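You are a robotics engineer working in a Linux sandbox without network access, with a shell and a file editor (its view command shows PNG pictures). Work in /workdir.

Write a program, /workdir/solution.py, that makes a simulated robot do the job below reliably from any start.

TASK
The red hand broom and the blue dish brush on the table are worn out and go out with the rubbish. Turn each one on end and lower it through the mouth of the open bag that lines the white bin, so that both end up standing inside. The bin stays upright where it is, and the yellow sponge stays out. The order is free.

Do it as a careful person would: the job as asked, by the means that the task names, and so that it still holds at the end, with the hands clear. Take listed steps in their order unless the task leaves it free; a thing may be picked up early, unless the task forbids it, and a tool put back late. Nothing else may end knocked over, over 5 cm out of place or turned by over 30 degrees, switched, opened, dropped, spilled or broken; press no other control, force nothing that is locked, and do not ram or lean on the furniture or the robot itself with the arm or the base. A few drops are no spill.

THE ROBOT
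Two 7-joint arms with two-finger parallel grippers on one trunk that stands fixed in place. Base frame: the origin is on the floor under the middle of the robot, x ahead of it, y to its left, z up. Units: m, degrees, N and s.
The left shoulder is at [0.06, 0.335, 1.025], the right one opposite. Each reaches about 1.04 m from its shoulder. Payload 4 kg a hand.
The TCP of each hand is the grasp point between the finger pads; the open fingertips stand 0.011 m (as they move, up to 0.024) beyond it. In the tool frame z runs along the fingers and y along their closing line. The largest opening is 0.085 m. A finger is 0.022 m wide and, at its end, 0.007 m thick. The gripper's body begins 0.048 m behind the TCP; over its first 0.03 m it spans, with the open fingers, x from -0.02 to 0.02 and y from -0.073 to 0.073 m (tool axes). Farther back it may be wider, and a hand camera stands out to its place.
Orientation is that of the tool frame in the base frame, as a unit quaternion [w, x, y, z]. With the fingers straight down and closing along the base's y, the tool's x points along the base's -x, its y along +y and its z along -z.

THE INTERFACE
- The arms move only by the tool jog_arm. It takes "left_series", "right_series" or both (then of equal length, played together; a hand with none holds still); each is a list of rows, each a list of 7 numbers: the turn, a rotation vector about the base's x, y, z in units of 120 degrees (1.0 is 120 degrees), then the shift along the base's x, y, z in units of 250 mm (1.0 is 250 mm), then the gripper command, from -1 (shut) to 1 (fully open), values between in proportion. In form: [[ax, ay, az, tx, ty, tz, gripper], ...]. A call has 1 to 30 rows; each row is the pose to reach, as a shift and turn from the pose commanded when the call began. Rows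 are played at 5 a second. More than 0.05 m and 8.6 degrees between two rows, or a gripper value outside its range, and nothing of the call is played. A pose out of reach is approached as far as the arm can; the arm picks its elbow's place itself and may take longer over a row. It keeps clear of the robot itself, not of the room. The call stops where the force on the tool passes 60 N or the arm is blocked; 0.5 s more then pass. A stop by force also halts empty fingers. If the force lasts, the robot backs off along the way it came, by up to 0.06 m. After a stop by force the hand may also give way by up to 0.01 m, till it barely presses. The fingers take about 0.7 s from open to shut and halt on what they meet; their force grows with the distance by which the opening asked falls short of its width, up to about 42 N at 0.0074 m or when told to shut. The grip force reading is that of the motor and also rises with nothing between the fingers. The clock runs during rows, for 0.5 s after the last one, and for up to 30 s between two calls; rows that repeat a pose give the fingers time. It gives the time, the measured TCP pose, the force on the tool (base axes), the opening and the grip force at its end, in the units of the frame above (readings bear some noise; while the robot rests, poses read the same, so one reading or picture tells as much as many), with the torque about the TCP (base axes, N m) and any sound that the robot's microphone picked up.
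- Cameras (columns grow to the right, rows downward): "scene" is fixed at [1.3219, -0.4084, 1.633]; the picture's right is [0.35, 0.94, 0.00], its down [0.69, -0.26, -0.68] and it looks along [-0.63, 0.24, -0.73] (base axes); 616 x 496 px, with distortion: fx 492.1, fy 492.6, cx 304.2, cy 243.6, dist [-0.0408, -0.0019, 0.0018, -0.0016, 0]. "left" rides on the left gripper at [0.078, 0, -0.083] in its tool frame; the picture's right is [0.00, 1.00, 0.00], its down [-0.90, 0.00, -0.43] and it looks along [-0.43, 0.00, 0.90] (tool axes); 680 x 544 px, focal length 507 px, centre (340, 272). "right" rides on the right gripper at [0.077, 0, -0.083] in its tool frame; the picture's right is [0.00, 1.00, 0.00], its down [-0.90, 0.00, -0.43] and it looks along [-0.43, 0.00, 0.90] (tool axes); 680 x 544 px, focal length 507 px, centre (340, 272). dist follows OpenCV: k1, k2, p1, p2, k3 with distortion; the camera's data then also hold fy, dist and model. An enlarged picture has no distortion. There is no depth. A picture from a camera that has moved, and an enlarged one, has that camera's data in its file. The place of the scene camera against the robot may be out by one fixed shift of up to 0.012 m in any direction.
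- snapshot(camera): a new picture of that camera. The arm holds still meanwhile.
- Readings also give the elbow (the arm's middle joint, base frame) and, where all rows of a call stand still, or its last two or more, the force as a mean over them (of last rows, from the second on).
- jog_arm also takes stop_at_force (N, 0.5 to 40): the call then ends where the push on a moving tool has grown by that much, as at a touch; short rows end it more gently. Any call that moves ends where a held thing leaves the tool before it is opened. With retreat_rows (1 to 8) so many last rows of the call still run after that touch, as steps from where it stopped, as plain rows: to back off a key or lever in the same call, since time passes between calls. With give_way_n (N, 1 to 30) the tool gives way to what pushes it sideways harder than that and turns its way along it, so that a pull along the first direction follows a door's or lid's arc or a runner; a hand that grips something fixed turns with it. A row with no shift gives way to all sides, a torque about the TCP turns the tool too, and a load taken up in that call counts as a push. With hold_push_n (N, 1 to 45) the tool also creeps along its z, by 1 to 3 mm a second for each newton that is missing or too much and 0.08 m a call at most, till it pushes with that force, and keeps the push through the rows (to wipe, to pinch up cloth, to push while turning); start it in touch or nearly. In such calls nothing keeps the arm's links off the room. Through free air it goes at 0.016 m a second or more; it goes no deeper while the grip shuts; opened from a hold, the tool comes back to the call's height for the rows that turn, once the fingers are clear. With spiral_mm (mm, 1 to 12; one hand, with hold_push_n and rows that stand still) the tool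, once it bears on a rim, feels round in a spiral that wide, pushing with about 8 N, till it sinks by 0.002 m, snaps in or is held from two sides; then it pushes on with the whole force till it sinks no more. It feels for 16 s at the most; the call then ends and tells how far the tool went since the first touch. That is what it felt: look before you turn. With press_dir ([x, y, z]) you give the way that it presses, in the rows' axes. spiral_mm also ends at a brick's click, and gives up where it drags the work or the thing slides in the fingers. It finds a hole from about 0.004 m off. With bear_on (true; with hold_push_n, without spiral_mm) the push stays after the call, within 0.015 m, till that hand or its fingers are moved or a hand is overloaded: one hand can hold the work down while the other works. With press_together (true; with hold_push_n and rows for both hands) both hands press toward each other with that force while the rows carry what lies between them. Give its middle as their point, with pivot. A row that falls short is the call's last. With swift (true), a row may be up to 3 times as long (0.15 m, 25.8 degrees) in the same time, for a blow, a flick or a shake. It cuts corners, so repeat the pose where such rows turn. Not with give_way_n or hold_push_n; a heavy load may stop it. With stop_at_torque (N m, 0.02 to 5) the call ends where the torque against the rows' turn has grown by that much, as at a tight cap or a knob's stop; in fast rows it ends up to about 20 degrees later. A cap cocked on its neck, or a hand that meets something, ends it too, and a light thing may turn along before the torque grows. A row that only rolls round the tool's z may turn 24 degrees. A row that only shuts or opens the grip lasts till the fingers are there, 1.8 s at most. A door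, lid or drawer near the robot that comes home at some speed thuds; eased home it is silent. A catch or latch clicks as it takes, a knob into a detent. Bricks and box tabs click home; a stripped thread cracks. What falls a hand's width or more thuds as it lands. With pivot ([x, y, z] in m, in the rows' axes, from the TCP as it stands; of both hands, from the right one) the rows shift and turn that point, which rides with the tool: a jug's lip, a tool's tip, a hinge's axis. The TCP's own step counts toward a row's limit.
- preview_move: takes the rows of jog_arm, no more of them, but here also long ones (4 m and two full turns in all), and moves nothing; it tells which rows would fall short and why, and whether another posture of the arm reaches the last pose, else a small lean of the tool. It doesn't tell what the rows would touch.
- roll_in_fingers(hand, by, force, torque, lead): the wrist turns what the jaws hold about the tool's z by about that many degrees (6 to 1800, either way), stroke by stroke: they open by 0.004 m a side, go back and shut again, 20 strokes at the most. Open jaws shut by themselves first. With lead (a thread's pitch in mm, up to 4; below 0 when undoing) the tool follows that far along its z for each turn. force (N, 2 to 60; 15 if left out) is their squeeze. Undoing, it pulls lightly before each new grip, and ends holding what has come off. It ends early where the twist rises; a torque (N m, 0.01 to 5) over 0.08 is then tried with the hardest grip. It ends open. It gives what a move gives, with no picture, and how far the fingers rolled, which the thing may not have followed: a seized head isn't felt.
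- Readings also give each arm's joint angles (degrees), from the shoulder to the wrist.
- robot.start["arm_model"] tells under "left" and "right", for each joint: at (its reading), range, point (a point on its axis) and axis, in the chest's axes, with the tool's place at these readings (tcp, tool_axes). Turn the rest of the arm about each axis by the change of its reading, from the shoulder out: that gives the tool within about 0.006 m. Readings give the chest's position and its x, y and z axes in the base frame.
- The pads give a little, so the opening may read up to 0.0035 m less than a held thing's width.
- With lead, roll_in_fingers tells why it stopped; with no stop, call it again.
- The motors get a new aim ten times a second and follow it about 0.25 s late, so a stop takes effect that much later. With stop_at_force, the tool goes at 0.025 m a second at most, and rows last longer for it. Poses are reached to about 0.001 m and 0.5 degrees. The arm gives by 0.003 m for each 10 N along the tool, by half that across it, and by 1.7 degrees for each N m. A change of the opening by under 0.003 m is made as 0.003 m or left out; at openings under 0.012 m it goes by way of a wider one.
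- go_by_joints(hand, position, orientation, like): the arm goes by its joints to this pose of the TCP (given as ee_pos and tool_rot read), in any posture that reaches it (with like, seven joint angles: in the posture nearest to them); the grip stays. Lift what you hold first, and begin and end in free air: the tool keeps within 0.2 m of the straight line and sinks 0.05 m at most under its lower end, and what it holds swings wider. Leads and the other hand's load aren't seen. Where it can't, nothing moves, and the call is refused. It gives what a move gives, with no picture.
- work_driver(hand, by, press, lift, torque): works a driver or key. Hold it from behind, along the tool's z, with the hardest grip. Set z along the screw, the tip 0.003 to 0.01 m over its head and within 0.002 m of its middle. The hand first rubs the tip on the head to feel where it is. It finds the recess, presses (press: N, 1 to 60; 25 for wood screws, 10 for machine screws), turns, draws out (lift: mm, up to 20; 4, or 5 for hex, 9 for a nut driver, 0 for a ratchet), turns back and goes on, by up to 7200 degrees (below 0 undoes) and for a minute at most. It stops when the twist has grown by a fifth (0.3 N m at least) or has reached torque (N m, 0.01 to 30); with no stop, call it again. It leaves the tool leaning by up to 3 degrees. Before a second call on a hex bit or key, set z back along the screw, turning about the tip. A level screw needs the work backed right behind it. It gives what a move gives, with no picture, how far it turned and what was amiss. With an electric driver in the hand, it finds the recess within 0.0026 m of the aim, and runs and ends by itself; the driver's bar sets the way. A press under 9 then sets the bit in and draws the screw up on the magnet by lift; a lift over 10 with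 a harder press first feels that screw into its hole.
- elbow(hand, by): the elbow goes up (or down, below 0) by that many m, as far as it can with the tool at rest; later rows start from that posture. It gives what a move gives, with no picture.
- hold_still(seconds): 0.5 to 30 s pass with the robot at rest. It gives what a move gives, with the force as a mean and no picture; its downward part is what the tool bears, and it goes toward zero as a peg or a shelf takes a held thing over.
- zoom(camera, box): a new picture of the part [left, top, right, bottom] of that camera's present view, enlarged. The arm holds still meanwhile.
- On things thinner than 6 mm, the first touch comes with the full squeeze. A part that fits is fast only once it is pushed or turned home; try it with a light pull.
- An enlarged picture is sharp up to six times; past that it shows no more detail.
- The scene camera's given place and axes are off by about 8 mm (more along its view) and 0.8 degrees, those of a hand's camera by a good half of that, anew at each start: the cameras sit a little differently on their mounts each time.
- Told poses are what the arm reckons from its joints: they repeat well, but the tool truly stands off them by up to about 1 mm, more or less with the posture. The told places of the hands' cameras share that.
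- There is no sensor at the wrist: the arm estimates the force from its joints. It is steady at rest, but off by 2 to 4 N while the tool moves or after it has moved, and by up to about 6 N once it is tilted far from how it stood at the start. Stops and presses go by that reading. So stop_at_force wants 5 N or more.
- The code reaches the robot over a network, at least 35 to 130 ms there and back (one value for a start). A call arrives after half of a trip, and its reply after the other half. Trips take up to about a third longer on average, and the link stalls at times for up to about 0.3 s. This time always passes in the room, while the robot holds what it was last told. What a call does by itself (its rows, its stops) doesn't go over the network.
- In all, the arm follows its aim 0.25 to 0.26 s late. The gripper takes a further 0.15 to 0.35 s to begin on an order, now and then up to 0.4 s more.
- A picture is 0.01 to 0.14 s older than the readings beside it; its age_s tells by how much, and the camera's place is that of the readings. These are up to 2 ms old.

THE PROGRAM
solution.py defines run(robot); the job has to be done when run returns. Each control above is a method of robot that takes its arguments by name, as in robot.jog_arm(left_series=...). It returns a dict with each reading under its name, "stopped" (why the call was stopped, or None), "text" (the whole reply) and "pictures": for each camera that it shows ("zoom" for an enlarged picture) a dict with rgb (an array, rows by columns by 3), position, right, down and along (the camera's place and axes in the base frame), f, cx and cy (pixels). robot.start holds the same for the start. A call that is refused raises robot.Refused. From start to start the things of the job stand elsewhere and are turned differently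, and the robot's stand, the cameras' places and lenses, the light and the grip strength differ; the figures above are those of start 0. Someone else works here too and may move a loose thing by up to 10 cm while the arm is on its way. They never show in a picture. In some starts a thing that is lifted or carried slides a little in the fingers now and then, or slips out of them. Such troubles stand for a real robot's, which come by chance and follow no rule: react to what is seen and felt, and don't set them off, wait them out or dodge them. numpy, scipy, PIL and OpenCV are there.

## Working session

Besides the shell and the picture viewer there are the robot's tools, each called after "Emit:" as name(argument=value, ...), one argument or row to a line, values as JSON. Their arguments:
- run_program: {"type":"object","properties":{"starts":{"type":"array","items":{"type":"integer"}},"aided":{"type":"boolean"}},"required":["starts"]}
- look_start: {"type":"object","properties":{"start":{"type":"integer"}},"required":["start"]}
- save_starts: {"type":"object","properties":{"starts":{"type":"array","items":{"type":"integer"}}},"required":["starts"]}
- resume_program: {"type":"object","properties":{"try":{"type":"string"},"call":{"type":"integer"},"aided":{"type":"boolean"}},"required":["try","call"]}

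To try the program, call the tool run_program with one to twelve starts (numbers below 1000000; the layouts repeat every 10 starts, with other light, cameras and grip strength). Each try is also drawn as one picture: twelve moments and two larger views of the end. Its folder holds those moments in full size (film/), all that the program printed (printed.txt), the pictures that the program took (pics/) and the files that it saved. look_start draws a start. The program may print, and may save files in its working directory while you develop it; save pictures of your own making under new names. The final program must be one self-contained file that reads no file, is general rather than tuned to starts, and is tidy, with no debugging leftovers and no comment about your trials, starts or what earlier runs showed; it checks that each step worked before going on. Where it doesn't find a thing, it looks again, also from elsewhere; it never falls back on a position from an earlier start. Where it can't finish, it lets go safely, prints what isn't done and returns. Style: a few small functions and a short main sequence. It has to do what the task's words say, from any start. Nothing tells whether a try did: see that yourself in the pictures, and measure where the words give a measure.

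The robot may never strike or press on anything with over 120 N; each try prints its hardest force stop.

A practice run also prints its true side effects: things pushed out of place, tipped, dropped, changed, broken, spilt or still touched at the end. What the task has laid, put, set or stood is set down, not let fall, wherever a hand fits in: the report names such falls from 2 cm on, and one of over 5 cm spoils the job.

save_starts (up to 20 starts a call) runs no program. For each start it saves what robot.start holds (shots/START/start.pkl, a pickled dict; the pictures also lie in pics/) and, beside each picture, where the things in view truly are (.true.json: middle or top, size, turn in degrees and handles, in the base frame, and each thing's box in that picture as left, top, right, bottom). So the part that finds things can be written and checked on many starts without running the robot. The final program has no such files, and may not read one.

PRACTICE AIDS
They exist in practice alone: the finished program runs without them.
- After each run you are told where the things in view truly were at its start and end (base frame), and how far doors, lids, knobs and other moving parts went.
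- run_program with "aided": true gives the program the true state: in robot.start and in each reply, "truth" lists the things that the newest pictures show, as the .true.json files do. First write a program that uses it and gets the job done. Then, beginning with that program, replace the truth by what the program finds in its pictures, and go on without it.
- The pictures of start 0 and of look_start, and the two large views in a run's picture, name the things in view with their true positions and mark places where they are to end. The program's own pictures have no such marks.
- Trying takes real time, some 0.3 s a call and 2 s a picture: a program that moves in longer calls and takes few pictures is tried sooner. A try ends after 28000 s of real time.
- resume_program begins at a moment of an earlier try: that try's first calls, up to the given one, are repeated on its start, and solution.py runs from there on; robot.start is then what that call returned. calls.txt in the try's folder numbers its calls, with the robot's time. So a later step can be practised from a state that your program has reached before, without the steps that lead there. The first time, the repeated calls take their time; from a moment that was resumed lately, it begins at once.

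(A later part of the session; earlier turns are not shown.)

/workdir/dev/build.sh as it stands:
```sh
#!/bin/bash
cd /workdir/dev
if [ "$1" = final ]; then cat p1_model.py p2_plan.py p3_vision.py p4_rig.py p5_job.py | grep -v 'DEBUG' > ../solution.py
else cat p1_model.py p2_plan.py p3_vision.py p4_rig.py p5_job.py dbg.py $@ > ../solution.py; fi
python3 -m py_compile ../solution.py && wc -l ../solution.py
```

```bash
cd /workdir/dev; wc -l p*.py dbg.py x_stress.py build.sh; cat p1_model.py; cat p2_plan.py
```

```text
  218 p1_model.py
  264 p2_plan.py
  244 p3_vision.py
   92 p4_rig.py
  248 p5_job.py
   73 dbg.py
   26 x_stress.py
    5 build.sh
 1170 total
"""Stand the red hand broom and the blue dish brush on end in the lined bin.

Each tool is taken at a slant by the end of its handle, so that the hand can follow it through
the mouth of the bag and set it down on the bottom. A tool that cannot be taken like that is
first laid down again, turned, on a free part of the table.
"""
from dataclasses import dataclass, replace
from itertools import product

import cv2
import numpy as np
from scipy.spatial.transform import Rotation

# ---------------------------------------------------------------- shapes (m); balls are x, y, z, r

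TABLE_Z, BOTTOM_Z, RIM_Z = 0.75, 0.754, 1.11
MOUTH = np.array([0.131, 0.096])                   # inner half sizes of the bin at its rim
NOOK = (0.11, 0.075)                               # where a handle rests in a corner of the bin
TAPER, CORNER, CUFF = 0.028, 0.035, 0.014
WORK_AREA = np.array([[0.63, -0.53], [1.0, 0.53]])  # the part of the table that things are laid on
SIDE_WALL_Y = -0.70
UP = np.array([0.0, 0.0, 1.0])
HANDS = ("left", "right")
CAMERAS = {"left": 0.002, "right": 0.002, "scene": 0.013}   # how far each may sit off its told place
RNG = np.random.default_rng(0)


def chain(*knots, step):
    """Balls in a row through the given ones."""
    runs = [np.linspace(a, b, int(np.linalg.norm(np.subtract(a, b)[:3]) / step) + 1, endpoint=False)
            for a, b in zip(knots, knots[1:])]
    return np.vstack(runs + [knots[-1]])


def mirrored(balls):
    return np.vstack([balls, np.multiply(balls, [1, -1, 1, 1])])


def hand_balls(opening):
    y = opening / 2
    side = [(0.008, y + 0.004, 0.02, 0.0035), (-0.008, y + 0.004, 0.02, 0.0035), (0, y + 0.005, 0.003, 0.012),
            (0, y + 0.01, -0.016, 0.015), (0, y / 2 + 0.033, -0.037, 0.017), (0, y / 4 + 0.044, -0.057, 0.018),
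            (0, 0.053, -0.078, 0.018), (0, 0.02, -0.075, 0.025), (0.065, 0.033, -0.154, 0.018)]
    camera = [(0.081, 0, -0.1, 0.02), (0.055, 0, -0.115, 0.01), (0.065, 0, -0.154, 0.018), (-0.04, 0, -0.103, 0.021)]
    wrist = chain((0, 0, -0.125, 0.04), (0, 0, -0.275, 0.04), (0, 0, -0.31, 0.055), step=0.026)
    return np.vstack([mirrored(side), camera, wrist])


@dataclass(eq=False)
class Tool:
    """A brush in its own frame: x runs from the handle to the head, the bristles point along -z."""
    name: str
    colour: str
    ribs: list             # rows of balls that, with their mirror images, make up the plastic
    bristles: np.ndarray
    rolls: tuple           # how it can be rolled when it lies on the table
    handle_end: tuple      # where it is held to be put into the bin
    holds: list            # where it can be held to be laid down again, the best first
    lean: float            # how much it has to slope when let go, to settle the way it should
    pose: np.ndarray = None

    def __post_init__(self):
        self.plastic = mirrored(np.vstack([chain(*rib, step=0.007) for rib in self.ribs]))
        self.balls = np.vstack([mirrored(chain(*rib, step=0.03)) for rib in self.ribs] + [self.bristles])

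    def propped(self):
        """Whether it leans on something and does not lie."""
        return bool(abs(self.pose[2, 0]) > 0.35)

    def rest(self, roll):
        """The pose in which it lies on the table with that roll, heading along x."""
        poses = pose(turn=euler("YX", np.arange(-15, 15), roll))
        poses = raised(poses, TABLE_Z - lowest(placed(poses, self.balls)))
        return poses[placed(poses, self.balls)[..., 2].mean(-1).argmin()]


def new_tools():
    circle = np.array([(np.cos(a), np.sin(a), 0, 0) for a in np.radians(range(0, 360, 45))])
    dish = Tool("dish brush", "blue",
                [[(-0.116, 0.001, -0.011, 0.008), (-0.1, 0.003, -0.009, 0.0085), (-0.05, 0.003, -0.004, 0.0085),
                  (0, 0.0025, 0.006, 0.0065), (0.05, 0.003, 0.014, 0.0055), (0.098, 0.003, 0.012, 0.007)],
                 list((0.099, 0, 0.011, 0.007) + 0.014 * circle[:5])],
                (0.1, 0, -0.01, 0.01) + 0.015 * circle,
                (0, 100, -100, 150, -150), (-0.095, 0, -0.009),
                [(0.015, 0, 0.008), (-0.04, 0, -0.003), (0.06, 0, 0.013), (-0.095, 0, -0.009)], 0.23)
    broom = Tool("hand broom", "red",
                 [[(-0.136, 0, 0.029, 0.006), (-0.12, 0.002, 0.028, 0.009), (-0.002, 0.002, 0.021, 0.0095)],
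                  [(-0.014, 0.009, 0.015, 0.008), (0.1, 0.009, 0.015, 0.008), (0.133, 0.005, 0.015, 0.008)]],
                 np.vstack([chain((0, 0, z, 0.018), (0.124, 0, z, 0.018), step=0.03) for z in (-0.021, 0)]),
                 (0, 90, -90, 180), (-0.104, 0, 0.027),
                 [(-0.045, 0, 0.023), (0.03, 0, 0.012), (-0.11, 0, 0.027), (0.1, 0, 0.012)], 0.17)
    return [dish, broom]


# ---------------------------------------------------------------- geometry; poses are 4 x 4 matrices

def pose(position=(0, 0, 0), turn=np.eye(3)):
    position = np.asarray(position, float)
    out = np.zeros(np.broadcast_shapes(position.shape[:-1], np.shape(turn)[:-2]) + (4, 4))
    out[..., :3, :3], out[..., :3, 3], out[..., 3, 3] = turn, position, 1
    return out


def about(axis, degrees):
    """Turns about a unit axis."""
    k, angle = np.cross(np.eye(3), axis), np.radians(degrees)[..., None, None]
    return np.eye(3) + np.sin(angle) * k + (1 - np.cos(angle)) * (k @ k)


def euler(axes, *degrees):
    """Turns about the named axes of the moving frame, one after the other."""
    turn = np.eye(3)
    for axis, angle in zip(axes, degrees):
        turn = turn @ about(np.eye(3)["XYZ".index(axis)], angle)
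    return turn


def placed(frame, balls):
    """Balls or points given in a frame (or in many), in the base frame."""
    balls = np.atleast_2d(balls)
    centres = balls[:, :3] @ np.swapaxes(frame[..., :3, :3], -1, -2) + frame[..., None, :3, 3]
    return np.concatenate([centres, np.broadcast_to(balls[:, 3:], centres.shape[:-1] + (balls.shape[1] - 3,))], -1)


def place_of(frame):
    """x, y and heading."""
    return frame[0, 3], frame[1, 3], np.degrees(np.arctan2(frame[1, 0], frame[0, 0]))


def lowest(balls):
    return (balls[..., 2] - balls[..., 3]).min(-1)


def raised(frame, height):
    return pose(np.multiply.outer(height, UP)) @ frame


def apart(a, b):
    """Distance (m) and angle (degrees) between two poses."""
    turn = Rotation.from_matrix(a[:3, :3] @ b[:3, :3].T)
    return np.linalg.norm(a[:3, 3] - b[:3, 3]), np.degrees(turn.magnitude())


def on_table(point):
    return 0.48 < point[0] < 1.25 and abs(point[1]) < 0.78


def excess(x):
    return np.maximum(x, 0)


def beyond_lining(points, bin_pose):
    """How far points lie outside the bin's inner wall, measured level; below 0 inside."""
    local = np.abs((points[..., :2] - bin_pose[:2, 3]) @ bin_pose[:2, :2])
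    inset = TAPER * np.clip((RIM_Z - points[..., 2]) / (RIM_Z - BOTTOM_Z), 0, 1)
    u, v = (local[..., i] - MOUTH[i] + inset + CORNER for i in (0, 1))
    return np.hypot(excess(u), excess(v)) + np.minimum(np.maximum(u, v), 0) - CORNER


def gap_to_bin(balls, bin_pose, keep="outside"):
    """The room that balls have, if they are to stay outside the bin, inside it, or just off its wall."""
    out, above = beyond_lining(balls, bin_pose), balls[..., 2] - RIM_Z
    level = {"outside": out - CUFF, "inside": -out, "wall": np.maximum(out - CUFF, -out)}[keep]
    return np.where(above > 0, np.hypot(excess(level), above), np.maximum(level, above)) - balls[..., 3]


def gap_between(balls, others):
    squares = (balls[..., :3] ** 2).sum(-1)[..., None] - 2 * balls[..., :3] @ others[:, :3].T + (others[:, :3] ** 2).sum(-1)
    return (np.sqrt(excess(squares)) - others[:, 3]).min(-1, initial=1.0) - balls[..., 3]


@dataclass
class Room:
    """What an arm has to keep clear of."""
    bin_pose: np.ndarray
    things: np.ndarray

    def gap(self, balls):
        wall = balls[..., 1] - balls[..., 3] - SIDE_WALL_Y
        return np.min([wall, gap_to_bin(balls, self.bin_pose), gap_between(balls, self.things)], (0, -1))


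class Arm:
    """Kinematics of one arm, for many postures (degrees) at once."""

    def __init__(self, hand, start):
        model = {key: np.array(value) for key, value in start["arm_model"][hand].items()}
        chest = pose(start["chest position"], np.transpose(start["chest axes"]))
        self.hand, self.side = hand, 1 if hand == "left" else -1
        self.zero, self.points = model["at"], placed(chest, model["point"])
        self.axes = [chest[:3, :3] @ axis / np.linalg.norm(axis) for axis in model["axis"]]
        self.tool = chest @ pose(model["tcp"], Rotation.from_matrix(model["tool_axes"].T).as_matrix())
        self.low, self.high = model["range"].T + [[15, 10, 15, 18, 15, 8, 12], [-15, -10, -15, -6, -15, -8, -12]]

    def reach(self, q):
        """The tool's pose and the elbow's place."""
        frame = np.eye(4)
        for i, (axis, point) in enumerate(zip(self.axes, self.points)):
            turn = about(axis, q[..., i] - self.zero[i])
            frame = frame @ pose(point - turn @ point, turn)
            if i == 3:
                elbow = placed(frame, point)[..., 0, :]
        return frame @ self.tool, elbow

    def body(self, q, opening):
        """The tool's pose, and the hand and forearm as balls."""
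        tool, elbow = self.reach(q)
        balls = placed(tool, hand_balls(opening))
        share = np.linspace(0.2, 1, 5)[:, None]
        forearm = balls[..., -1:, :] * (1 - share) + np.insert(elbow, 3, 0.055, -1)[..., None, :] * share
        return tool, np.concatenate([balls, forearm], -2)

    def overrun(self, q):
        return excess(q - self.high) + excess(self.low - q)

    def usual(self, swivel=0, roll=0):
        """A posture with the elbow up, to start a search from."""
        return np.array([-swivel, 25, self.side * 1.2 * swivel, 75, 0, 55, roll], float)


# ---------------------------------------------------------------- planning

OPEN, RELEASE, HOLDING = 0.066, 0.044, 0.024      # finger openings
LIFT, MARGIN = 0.09, 0.014                        # how high a tool is lifted; the room a hand needs
LONGEST_REACH = 0.715                             # from the shoulder to the wrist


class Trouble(Exception):
    """A step that did not work."""


class DeadEnd(Trouble):
    """A trouble that trying again does not mend."""


def joined(*parts):
    """Residuals side by side; the first part gives the number of guesses."""
    return np.concatenate([part.reshape(parts[0].shape[:2] + (-1,)) for part in parts], -1)


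def descend(residuals, q, rounds=40):
    """Damped least squares from many guesses at once; gives the results and their costs."""
    q = np.array(q, float)
    unit = np.eye(q.shape[1])
    nudges = np.vstack([0 * unit[0], 0.01 * unit])[:, None, :]
    r, damping = residuals(q + nudges), np.full(len(q), 1e-5)
    for _ in range(rounds):
        slope = np.moveaxis(r[1:] - r[0], 0, 1) / 0.01
        normal = slope @ np.swapaxes(slope, 1, 2) + damping[:, None, None] * unit
        trial = q - np.linalg.solve(normal, slope @ r[0][..., None])[..., 0]
        r_trial = residuals(trial + nudges)
        better = (r_trial[0] ** 2).sum(-1) < (r[0] ** 2).sum(-1)
        q[better], r[:, better] = trial[better], r_trial[:, better]
        damping *= np.where(better, 0.4, 5)
    return q, (r[0] ** 2).sum(-1)


def posture_for(arm, target, seeds=None):
    """A posture with a high elbow that puts the tool at the target, or None."""
    if seeds is None:
        seeds = [arm.usual(swivel, roll) for swivel, roll in product((-35, 0, 35), (-140, 0, 140))]

    def residuals(q):
        tool, elbow = arm.reach(q)
        return joined((tool - target)[..., :3, :] * [0.2, 0.2, 0.2, 1], 0.01 * arm.overrun(q),
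                      0.02 * (elbow[..., 2] - 1.45), 1e-5 * q)

    q, cost = descend(residuals, seeds)
    best = q[cost.argmin()]
    distance, angle = apart(arm.reach(best)[0], target)
    return best if distance < 0.003 and angle < 1.5 and arm.overrun(best).max() < 2 else None


def within_reach(arm, tools):
    wrist = tools[..., :3, 3] - 0.31 * tools[..., :3, 2]
    return np.linalg.norm(wrist - arm.points[1], axis=-1) < LONGEST_REACH


def hover(grasp):
    """The pose above and behind a grasp from which the hand sees the handle and comes down."""
    return pose(0.055 * UP - 0.07 * grasp[..., :3, 2]) @ grasp


def grasps(tool, spot, pitches, camera_sides, skews=(0,), depth=0.0):
    """Hand poses on a spot of the handle, the best first. Pitch is the angle from the fingers' line to the head."""
    point = placed(tool.pose, spot)[0] - depth * UP
    rolls = (0, 12, -12, 22, -22, 32, -32) + (60, -60, 90, -90) * tool.propped()
    skew, roll, pitch, side = np.transpose(list(product(skews, rolls, pitches, camera_sides)))
    turn = euler("ZYXYZ", place_of(tool.pose)[2] + skew, -np.degrees(np.arcsin(tool.pose[2, 0])), roll, 90 + pitch, side)
    poses = pose(point - 0.003 * turn[:, :, 2], turn)
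    lift = excess(TABLE_Z + 0.0015 - lowest(placed(poses, hand_balls(OPEN))))
    poses = raised(poses, lift)
    astride = gap_between(placed(poses, hand_balls(OPEN)), placed(tool.pose, tool.balls)).min(-1) > 0.003
    return poses[astride & (lift <= max(0.013, min(0.018, lift[0] + 0.002)))]


def hold_of(tool, grasp):
    """The tool's pose in the hand once the pads have turned it square to their closing line."""
    held = np.linalg.inv(grasp) @ tool.pose
    square = Rotation.align_vectors(held[:3, 0] * [1, 0, 1], held[:3, 0])[0]
    return pose(turn=square.as_matrix()) @ held


def free_grasps(arm, poses, room):
    """Which of the grasps are in reach and leave the hand room, on the way down too."""
    way = np.stack([poses, hover(poses), raised(poses, LIFT)])
    balls = placed(way, hand_balls(OPEN))
    return (within_reach(arm, way) & (room.gap(balls) > MARGIN) & (lowest(balls) > TABLE_Z - 0.002)).all(0)


def approach(arm, grasp, room, seeds=None):
    """The posture above a grasp from which the arm can come down to it, or None."""
    low = posture_for(arm, grasp, seeds)
    high = None if low is None else posture_for(arm, hover(grasp), [low])
    if high is not None and room.gap(arm.body(np.array([low, high]), OPEN)[1]).min() > MARGIN - 0.002:
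        return high
    return None


def end_grasps(tool):
    """Grasps that point the tool away from the hand's camera, as the way into the bin needs it."""
    if placed(tool.pose, tool.handle_end)[0, 2] > TABLE_Z + 0.04:
        return grasps(tool, tool.handle_end, (54, 47), (0,), depth=0.0095)
    return grasps(tool, tool.handle_end, (48, 54), (0,))


def plan_end_grasp(arm, tool, room):
    """A grasp on the end of the handle with the posture above it, or None."""
    poses = end_grasps(tool)
    for grasp in poses[free_grasps(arm, poses, room)]:
        q = approach(arm, grasp, room)
        if q is not None:
            return grasp, q
    return None


def ways_to_lie(tool):
    """The tool as it lies or, if it leans on something, as it could be laid down."""
    x, y, heading = place_of(tool.pose)
    spot = pose([x, y, 0], euler("Z", heading))
    return [replace(tool, pose=spot @ tool.rest(roll)) for roll in tool.rolls] if tool.propped() else [tool]


def better_places(arm, lying, next_grasp, room):
    """Poses on the table in which the arm can take a lying tool by the given grasp, the best first."""
    low, high = WORK_AREA
    x, y, heading = np.transpose(list(product(np.arange(low[0], 0.82, 0.03), np.arange(low[1], high[1], 0.04), range(-180, 180, 15))))
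    turn = (heading - place_of(lying.pose)[2] + 180) % 360 - 180
    moves = pose(np.column_stack([x, y, 0 * x]), euler("Z", turn)) @ pose(-lying.pose[:3, 3] * [1, 1, 0])
    balls = placed(moves @ lying.pose, lying.balls)
    feet = balls[:, balls[0, :, 2] - balls[0, :, 3] < TABLE_Z + 0.012, :2]
    room_left = np.minimum(room.gap(balls), room.gap(placed(moves @ next_grasp, hand_balls(OPEN))))
    good = ((feet > low) & (feet < high)).all((1, 2)) & (room_left > 0.04)
    good[good] = free_grasps(arm, pose([0.02, 0, 0]) @ moves[good] @ next_grasp, room)
    cost = np.hypot(x - lying.pose[0, 3], y - lying.pose[1, 3]) + 2 * excess(0.08 - room_left) + np.abs(x - 0.68)
    cost += 0.001 * (np.abs(turn) + np.abs(heading) + 5 * excess(np.abs(heading) - 60))
    return moves[good][np.argsort(cost[good])] @ lying.pose


def plan_relaying(arms, tool, places, room):
    """A way to lay the tool at one of the places: the arm, its grasp and posture, and the same for the new place; or None."""
    for skews, hold, arm in product([(0,), (22, -22, 42, -42)], tool.holds, arms):
        poses = grasps(tool, hold, (90, 75, 105, 60, 120, 45, 135, 32, 148), (0, 180), skews)
        for grasp in poses[free_grasps(arm, poses, room)][:30]:
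            targets = places[:300] @ np.linalg.inv(hold_of(tool, grasp))
            targets = targets[free_grasps(arm, targets, room)][:3]
            q = approach(arm, grasp, room) if len(targets) else None
            for target in () if q is None else targets:
                q_new = approach(arm, target, room)
                if q_new is not None and np.abs(q_new - q).max() < 230:
                    return arm, grasp, q, target, q_new
    return None


def plan_insertion(arm, tool, held, bin_pose, contents, near=None):
    """Postures from above the mouth down to the bottom of the bin, the gap left under the tool, and a cost.

    The tool ends leaning a little toward a corner near its foot, which keeps it on end when it is let go."""
    ends = [(tool.balls[:, 0].max(), 0, 0.01), (tool.balls[:, 0].min(), 0, 0.01)]
    middle = bin_pose[:3, 3] * [1, 1, 0] + BOTTOM_Z * UP
    u, v, facing = np.transpose(list(product((1, -1), (1, -1), (-80, -40, 0, 40, 80))))
    corner = placed(bin_pose, np.column_stack([u * NOOK[0], v * NOOK[1], 0 * u]))[:, :2]
    facing = euler("Z", facing)[:, :, 0]

    def stance(frame):
        foot, top = np.moveaxis(placed(frame @ held, ends), -2, 0)
        return foot, (top - foot) / (ends[0][0] - ends[1][0])

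    def rough(q):
        frame = arm.reach(q)[0]
        foot, axis = stance(frame)
        return joined(foot - middle - 0.13 * UP, 0.1 * (axis - UP), 0.04 * (frame[..., :3, 2] - facing),
                      0.02 * arm.overrun(q), 1e-4 * q[..., [2, 4, 6]])

    def fit(q, height, margin):
        frame, body = arm.body(q, RELEASE)
        load = placed(frame @ held, tool.balls)
        gaps = np.concatenate([gap_to_bin(body, bin_pose, "wall"), gap_to_bin(load, bin_pose, "inside") + 0.005], -1)
        crowding = excess(0.03 - gap_between(np.concatenate([body, load], -2), contents))
        return frame, joined(excess(margin - gaps), 12 * excess(0.012 - gaps), 4 * (lowest(load) - height),
                             crowding, 0.02 * arm.overrun(q))

    def standing(q):
        frame, common = fit(q, BOTTOM_Z, 0.022)
        foot, axis = stance(frame)
        fall = corner - foot[..., :2]
        lean = tool.lean * fall / np.linalg.norm(fall, axis=-1, keepdims=True)
        return joined(common, 0.3 * (axis[..., :2] - lean), 0.35 * fall, 1e-4 * q[..., [2, 4, 6]])

    seeds = descend(rough, [arm.usual()] * len(corner))[0]
    if near is not None:
        seeds[::5] = near
    q, cost = descend(standing, seeds, rounds=80)
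    cost = np.sqrt(cost)
    best = (cost if near is None else cost + 2e-4 * np.abs(q - near).max(-1)).argmin()
    DEBUG.update(corner=corner[best], costs=cost.reshape(4, -1).min(1))
    path = [q[best]]
    bottom = lowest(placed(arm.reach(path[0])[0] @ held, tool.balls))
    for height in np.linspace(bottom, RIM_Z + 0.04, 14)[1:]:
        def rising(q):
            frame, common = fit(q, height, min(0.035, 0.022 + 0.15 * (height - bottom)))
            foot, axis = stance(frame)
            return joined(common, 8e-4 * (q - path[-1]), 0.03 * axis[..., :2], 0.1 * (foot - middle)[..., :2] * (height > 1))

        path.append(descend(rising, [path[-1]], rounds=20)[0][0])
    return np.array(path[::-1]), bottom - BOTTOM_Z, cost[best]


def fall_risk(load, room):
    """How badly a carried tool would fall: it topples toward its upper end, and is safest in the middle of the table."""
    axis, middle = load[..., 0, :3] - load[..., -1, :3], load[..., :3].mean(-2)
    axis /= np.linalg.norm(axis, axis=-1, keepdims=True)
    height = excess(middle[..., 2] - TABLE_Z)
    way = axis[..., :2] / np.hypot(0.2, np.linalg.norm(axis[..., :2], axis=-1, keepdims=True))
    x, y = np.moveaxis(middle[..., :2] + (0.1 + 0.15 * height[..., None]) * axis[..., 2:] * way, -1, 0)
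    scatter = 0.12 * (1 - (way ** 2).sum(-1)) + 0.2 * height
    astray = (x - 0.75) ** 2 + excess(np.abs(y) - 0.42) ** 2 + scatter ** 2
    aside = np.minimum(beyond_lining(load, room.bin_pose), gap_between(load * [1, 1, 0, 1], room.things * [1, 1, 0, 1]))
    return np.minimum(1, height / 0.2) ** 2 * (astray + 0.1 * np.clip(1 - aside / 0.1, 0, 1).mean(-1)) + excess(height - 0.55) ** 2


def plan_route(arm, q0, q1, room, load=None):
    """Postures from q0 to q1 that keep clear of the room; a load (balls, tool frame) stays over the table."""
    share = np.linspace(0, 1, 25)[:, None]
    bends = np.sin(np.pi * share * [1, 2, 3])
    line = q0 + share * (q1 - q0)

    def judge(path):
        frame, balls = arm.body(path, OPEN if load is None else HOLDING)
        risk = 0
        if load is not None:
            carried = placed(frame, load)
            strides = np.linalg.norm(np.gradient(frame, axis=-3) * [5, 5, 5, 25], axis=(-1, -2))
            risk, balls = strides * fall_risk(carried, room), np.concatenate([balls, carried], -2)
        gap = np.minimum(room.gap(balls), lowest(balls) - TABLE_Z)
        length = (np.diff(path, axis=-2) ** 2).sum((-1, -2)) / 3000
        return gap, length + (500 * excess(0.055 - gap) ** 2 + 10 * risk + 0.05 * arm.overrun(path).sum(-1)).sum(-1)

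    for spread in (10, 25, 45):
        best, sigma = np.zeros((3, 7)), spread * np.array([[1.0], [0.5], [0.25]]) * np.ones(7)
        mean = best
        for _ in range(10 if load is None else 30):
            trials = np.concatenate([[best], mean + sigma * RNG.standard_normal((90, 3, 7))])
            elite = trials[np.argsort(judge(line + bends @ trials)[1])[:12]]
            best, mean, sigma = elite[0], elite.mean(0), 0.7 * sigma + 0.3 * elite.std(0)
        path = line + bends @ best
        gap = judge(path)[0]
        if gap.min() > min(0.025, gap[0] - 0.004, gap[-1] - 0.004):
            return path
    raise Trouble(f"no free way for the {arm.hand} arm")


def lookout(arm, aside=0.0):
    """The posture in which the hand waits, high up, and its camera sees the table."""
    return posture_for(arm, pose([0.48, (0.36 + aside) * arm.side, 1.36], euler("ZYZ", (100 * aside - 12) * arm.side, 128, 180)))


def over_bin(arm, bin_pose):
    """A posture in which the hand's camera sees the bottom of the bin, or None."""
    dx, dy, _ = bin_pose[:3, 3] - arm.points[1]
    heading = pose(bin_pose[:3, 3], euler("Z", np.degrees(np.arctan2(dy, dx))))
    return posture_for(arm, heading @ pose([-0.08, 0, RIM_Z + 0.1], euler("YZ", 136, 180)))
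```

```bash
cd /workdir/dev; cat p3_vision.py
```

```text
# ---------------------------------------------------------------- seeing

CLEAR = 12      # the least contrast at which the bin counts as found


class View:
    """A picture as log tones, freed of distortion; `error` is how far its camera may sit off (m)."""

    def __init__(self, picture, error, shift=0.0):
        lens = np.array([[picture["f"], 0, picture["cx"]], [0, picture.get("fy", picture["f"]), picture["cy"]], [0, 0, 1]])
        rgb = cv2.undistort(np.ascontiguousarray(picture["rgb"]), lens, np.array(picture.get("dist", np.zeros(5)), float))
        self.tones = np.log(cv2.GaussianBlur(rgb.astype(np.float32), (0, 0), 0.9) + 3)
        self.matrix = lens @ np.array([picture["right"], picture["down"], picture["along"]])
        self.position, self.error = np.array(picture["position"]) + shift, error

    def doubt(self, point):
        """How far off a point may appear (m)."""
        return np.hypot(self.error, 0.008 * np.linalg.norm(point - self.position))

    def sample(self, image, points):
        """What the image holds where the points appear; nan outside it."""
        u, v, depth = np.moveaxis((points[..., :3] - self.position) @ self.matrix.T, -1, 0)
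        u, v = (np.rint(w / np.maximum(depth, 1e-3)).astype(int) for w in (u, v))
        seen = (depth > 0.01) & (u >= 0) & (v >= 0) & (u < image.shape[1]) & (v < image.shape[0])
        return np.where(seen, image[v * seen, u * seen], np.nan)

    def rays(self, pixels):
        rays = np.insert(np.asarray(pixels, float), 2, 1, -1) @ np.linalg.inv(self.matrix).T
        return rays / np.linalg.norm(rays, axis=-1, keepdims=True)

    def on_level(self, pixels, height):
        rays = self.rays(pixels)
        return self.position + rays * (height - self.position[2]) / np.minimum(rays[..., 2:], -1e-3)


def camera_shift(sights):
    """How far a hand's camera sits off its told place (tool frame), from views of its open fingertips."""
    y, tip = 0.0427, 0.0097
    edges = [(np.linspace((0.011, y + 0.002, tip), (0.011, y + 0.0055, tip), 5), (1, 0, 0.7)),
             (np.linspace((0.007, y, tip), (-0.007, y, tip), 6), (0, -1, 0)),
             (np.linspace((-0.011, y, tip - 0.005), (-0.011, y, -0.012), 6), (0, -1, 0)),
             (np.linspace((0.011, y + 0.007, tip - 0.002), (0.011, y + 0.007, tip - 0.006), 3), (0, 1, 0))]
    sides = np.array([np.vstack([(edge + np.multiply(normal, step)) * [1, side, 1] for edge, normal in edges for side in (1, -1)])
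                      for step in (1, -1)])
    edge, normal = sides.mean(0), (sides[0] - sides[1]) / 2
    shift = np.zeros(3)
    for step, count in ((0.0014, 15), (0.0005, 5)):
        shifts = shift + step * np.array(list(product(range(-count, count + 1), repeat=3)))
        scores = -(shifts ** 2).sum(-1) / 0.015 ** 2
        for (view, hand), channel in product(sights, (0, 2)):
            outside, inside = (view.sample(view.tones[..., channel], placed(hand, edge + side * 0.8 * step * normal) - (shifts @ hand[:3, :3].T)[:, None])
                               for side in (1, -1))
            scores = scores + np.nansum(np.minimum(np.abs(outside - inside), 0.3), -1)
        shift = shifts[scores.argmax()]
    return shift


def rim_line(offset):
    """Points round the bin's mouth, that far outside its inner edge, in the bin's frame."""
    half, radius = MOUTH - CORNER, CORNER + offset
    quarter = [(x, half[1] + radius) for x in np.linspace(0.01, half[0], 5)] + [half + 0.707 * radius] \
        + [(half[0] + radius, y) for y in np.linspace(0.01, half[1], 4)]
    return np.insert(np.vstack([np.multiply(quarter, signs) for signs in product((1, -1), repeat=2)]), 2, RIM_Z, 1)


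def cuff_contrast(views, places):
    """How well the bag's dark cuff shows if the bin stands at x, y, heading."""
    frames = pose(places * [1, 1, 0], euler("Z", places[:, 2]))
    inner, cuff, outer = (placed(frames, rim_line(CUFF * share)).astype(np.float32) for share in (-0.5, 0.5, 1.5))
    total = 0
    for view in views:
        inside, dark, outside = (view.sample(view.tones[..., 0], line) for line in (inner, cuff, outer))
        near_side = ((inner - cuff) * (cuff - view.position)).sum(-1) > 0
        steps = np.clip([outside - dark, (inside - dark) * near_side], 0, 0.35)
        total = total + np.nansum(steps, (0, -1)) * 0.0045 / view.doubt(cuff.mean((0, 1)))
    return total


def find_bin(views, middle=(0.83, 0), reach=(0.28, 0.5)):
    """The bin's pose and how clearly it shows."""
    places = np.array(list(product(*(np.arange(m - r, m + r, 0.012) for m, r in zip(middle, reach)), range(0, 180, 10))))
    scores = cuff_contrast(views, places)
    place = places[scores.argmax()]
    for steps in ((0.004, 0.004, 2.5), (0.003, 0.003, 1.2)):
        places = place + np.array(list(product(range(-5, 6), repeat=3))) * steps
        scores = cuff_contrast(views, places)
        place = np.average(places, 0, (scores / max(scores.max(), 1e-9)) ** 12 + 1e-9)
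    return pose(place * [1, 1, 0], euler("Z", place[2])), scores.max()


def patches(view, colour):
    """The mask of a colour, and the outlines of its largest patches."""
    r, g, b = np.moveaxis(view.tones, -1, 0)
    green = g - np.maximum(r, b)
    tint = {"blue": b - r - 2 * excess(green), "red": 0.75 * (r - g - 0.7 * excess(g - b)), "green": 1.5 * green}[colour]
    contrast = cv2.morphologyEx(cv2.blur(tint, (3, 3)), cv2.MORPH_TOPHAT, np.ones((101, 101)))
    core = cv2.erode(tint, np.ones((3, 3)))
    sure = (core > max(0.29, 0.6 * core.max())) | ((core > 0) & (contrast > 1.1))
    likely = (tint > max(0.16, 0.4 * core.max())) | ((tint > -0.4) & (contrast > 0.72))
    _, labels = cv2.connectedComponents(cv2.morphologyEx(np.uint8(likely), cv2.MORPH_CLOSE, np.ones((5, 5))))
    mask = np.uint8(np.isin(labels, labels[sure]) & (labels > 0))
    close_up = cv2.dilate(cv2.distanceTransform(mask, cv2.DIST_L2, 3), np.ones((201, 201))) > 32
    mask = np.where(close_up, cv2.morphologyEx(mask, cv2.MORPH_OPEN, np.ones((17, 17))), mask)
    outlines = sorted(cv2.findContours(mask, cv2.RETR_EXTERNAL, cv2.CHAIN_APPROX_NONE)[0], key=len, reverse=True)
    size = np.array(mask.shape[::-1])
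    outlines = [line[((line > 2) & (line < size - 3)).all(-1)] for line in outlines[:5]]
    return mask, [line for line in outlines if len(line) > 24]


def behind_bristles(tool, frames, eye):
    """Which balls of the plastic the bristles hide from an eye."""
    sight = placed(np.linalg.inv(frames), eye) - tool.plastic[:, :3]
    ahead = tool.plastic[:, :3] + 0.018 * sight / np.linalg.norm(sight, axis=-1, keepdims=True)
    return gap_between(np.insert(ahead, 3, 0, -1), tool.bristles) < 0


def sightings(tool, views, wanted=lambda view, line: True):
    """The views that show the tool's colour, each with its mask and the wanted outlines."""
    found = [(view, *patches(view, tool.colour)) for view in views]
    found = [(view, mask, [line for line in lines if wanted(view, line)]) for view, mask, lines in found]
    return [sighting for sighting in found if sighting[2]]


def through_mouth(view, line, bin_pose):
    return view.position[2] > RIM_Z and np.median(beyond_lining(view.on_level(line, RIM_Z), bin_pose)) < 0.005


def fit_tool(tool, seen, guesses, gap=lambda balls: 0 * balls[..., 0]):
    """The pose in which the tool matches its outlines best, or None if too little of it shows there.

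    A guess is a pose, a frame in which it may shift and turn, by about how much (m, degrees), and a handicap.
    `gap` tells the room that balls have, which rules out poses that go through a wall."""
    if not seen or not guesses:
        return None
    seen = [(view, mask, np.vstack(lines)) for view, mask, lines in seen]
    guesses, centres, spread, handicap = map(np.array, zip(*guesses))
    rays = np.array([view.rays(line[np.linspace(0, len(line) - 1, 70).astype(int)]) for view, _, line in seen])
    weights = np.array([[min(0.6, len(line) / 400)] for _, _, line in seen])
    eyes = np.array([view.position for view, _, _ in seen])
    play = [[view.doubt(guesses[0, :3, 3])] for view, _, _ in seen]
    relative = np.linalg.inv(centres) @ guesses

    def unpack(p):
        step = p[..., :6] * spread
        frames = centres @ pose(step[..., :3], euler("ZYX", step[..., 5], step[..., 4], step[..., 3])) @ relative
        return frames, p[..., 6:].reshape(p.shape[:-1] + (-1, 3)) * play

    def misfit(p, scale):
        frames, shifts = unpack(p)
        turn, balls = frames[..., :3, :3], tool.plastic
        along = rays @ turn[..., None, :, :]
        feet = ((eyes + shifts - frames[..., None, :3, 3]) @ turn)[..., None, :]
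        feet = feet - (feet * along).sum(-1, keepdims=True) * along
        squares = (balls[:, :3] ** 2).sum(-1) - 2 * feet[0] @ balls[:, :3].T - (along[0] @ balls[:, :3].T) ** 2
        nearest = balls[(np.sqrt(excess(squares + (feet[0] ** 2).sum(-1, keepdims=True))) - balls[:, 3]).argmin(-1)]
        gaps = np.linalg.norm(np.cross(nearest[..., :3] - feet, along), axis=-1) - nearest[..., 3]
        return joined(weights * gaps / np.hypot(gaps, scale) * np.where(gaps < 0, 0.7, 1), p)

    p = np.zeros((len(guesses), 6 + 3 * len(seen)))
    for scale in (0.025, 0.008, 0.003):
        p, cost = descend(lambda p: misfit(p, scale), p, rounds=9)
    frames, shifts = unpack(p)
    shown, agreed = [], []
    for (view, mask, _), shift in zip(seen, np.moveaxis(shifts, 1, 0)):
        shown.append(view.sample(mask, placed(frames, tool.plastic)[..., :3] - shift[:, None]))
        agreed.append(np.where(behind_bristles(tool, frames, view.position), 0.8 * (shown[-1] >= 0), shown[-1] > 0))
    score = cost + handicap - 15 * np.max(agreed, 0).mean(-1) + 200 * excess(-0.025 - gap(placed(frames, tool.balls)).min(-1))
    best = score.argmin()
    cover = (np.array(shown)[:, best] > 0).any(0).mean()
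    DEBUG.update(cost=cost, score=score, cover=cover, best=best, frames=frames, p=p)
    return frames[best] if cover > 0.3 else None


def lying_guess(frame, handicap):
    return frame, pose(frame[:3, 3], euler("Z", place_of(frame)[2])), (0.03, 0.1, 0.001, 5, 0.5, 40), handicap


def lying_guesses(tool, view, line):
    """The tool along a patch on the table, in each way it can lie, with either of its ends at either end of the patch."""
    for roll in tool.rolls:
        rest = tool.rest(roll)
        x, _, z, _ = placed(rest, tool.plastic).T
        points = view.on_level(line, z.mean())[:, :2]
        middle = points.mean(0)
        direction = np.linalg.svd(points - middle, full_matrices=False)[2][0]
        for (dx, dy), end in product((direction, -direction), (min, max)):
            spot = pose([*middle, 0], euler("Z", np.degrees(np.arctan2(dy, dx))))
            yield lying_guess(spot @ pose([0.95 * end((points - middle) @ (dx, dy)) - end(x), 0, 0]) @ rest, roll != 0)


def standing_guesses(tool, spot, headings, leans, handicap=0):
    """The tool on end at a spot, where it may swing about its foot."""
    for angles in product(headings, leans, (0, 120, 240)):
        frame = spot @ pose(turn=euler("ZYX", *angles))
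        frame = raised(frame, BOTTOM_Z - lowest(placed(frame, tool.balls)))
        foot = min(placed(frame, tool.balls), key=lambda ball: ball[2])
        yield frame, pose(foot[:3]), (0.07, 0.07, 0.004, 25, 25, 90), handicap


def find_on_table(tool, views, bin_pose):
    """Where the tool lies on the table or leans on the bin, or None; where it was last seen is the likeliest place."""
    seen = sightings(tool, views, lambda view, line: not through_mouth(view, line, bin_pose))
    guesses = [] if tool.pose is None else [lying_guess(tool.pose, 4 * tool.propped() - 3)]
    for view, line in [(view, line) for view, _, lines in seen for line in lines[:2]]:
        low, high = (view.on_level(line, TABLE_Z + height).mean(0) for height in (0.02, 0.12))
        if on_table(low):
            guesses += lying_guesses(tool, view, line)
        if beyond_lining(high, bin_pose) < 0.15:
            dx, dy, _ = bin_pose[:3, 3] - high
            guesses += standing_guesses(tool, pose(high), [np.degrees(np.arctan2(dy, dx))], (110, -70), 4)
    found = fit_tool(tool, seen, guesses, lambda balls: gap_to_bin(balls, bin_pose))
    return found if found is not None and on_table(found[:3, 3]) else None


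def find_in_hand(tool, views, hand, held):
    """The tool's pose in the frame of the hand, where the pads may have rolled it or let it slide or swing; or None."""
    pivot = pose(min(tool.plastic[:, :3], key=lambda point: np.linalg.norm(placed(held, point))) * [1, 0, 1])
    squaring = (np.degrees(np.arctan2(held[1, 2], held[1, 1])) + np.arange(0, 360, 90)) % 360 - 180
    guesses = [(hand @ pose(turn=euler("Y", swing)) @ held @ pivot @ pose(turn=euler("X", roll)) @ np.linalg.inv(pivot),
                hand, (0.008, 0.001, 0.008, 4, 15, 4), abs(swing) / 7 + (roll / HP) ** 2)
               for swing, roll in product((0, -20, 20, -45, 45), (0, *squaring))]
    found = fit_tool(tool, sightings(tool, views), guesses)
    return None if found is None else np.linalg.inv(hand) @ found


def find_in_bin(tool, views, bin_pose):
    """Where the tool stands or lies in the bin, or None."""
    seen = sightings(tool, views, lambda view, line: through_mouth(view, line, bin_pose))
    guesses = list(standing_guesses(tool, bin_pose, range(0, 360, 90), (105, 150, -75)))
    found = fit_tool(tool, seen, guesses, lambda balls: gap_to_bin(balls, bin_pose, "inside"))
    return found if found is not None and beyond_lining(placed(found, tool.balls), bin_pose).max() < 0.025 else None


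def find_sponge(views):
    """Balls round the sponge's green top, or None."""
    for view in sorted(views, key=lambda v: v.error):
        for line in patches(view, "green")[1][:1]:
            points = view.on_level(line[::len(line) // 10], TABLE_Z + 0.03)
            middle = points.mean(0)
            if on_table(middle) and 0.06 < np.ptp(points, axis=0).max() < 0.15:
                return np.insert(middle + 0.8 * (points - middle) - 0.014 * UP, 3, 0.018, 1)
    return None
```

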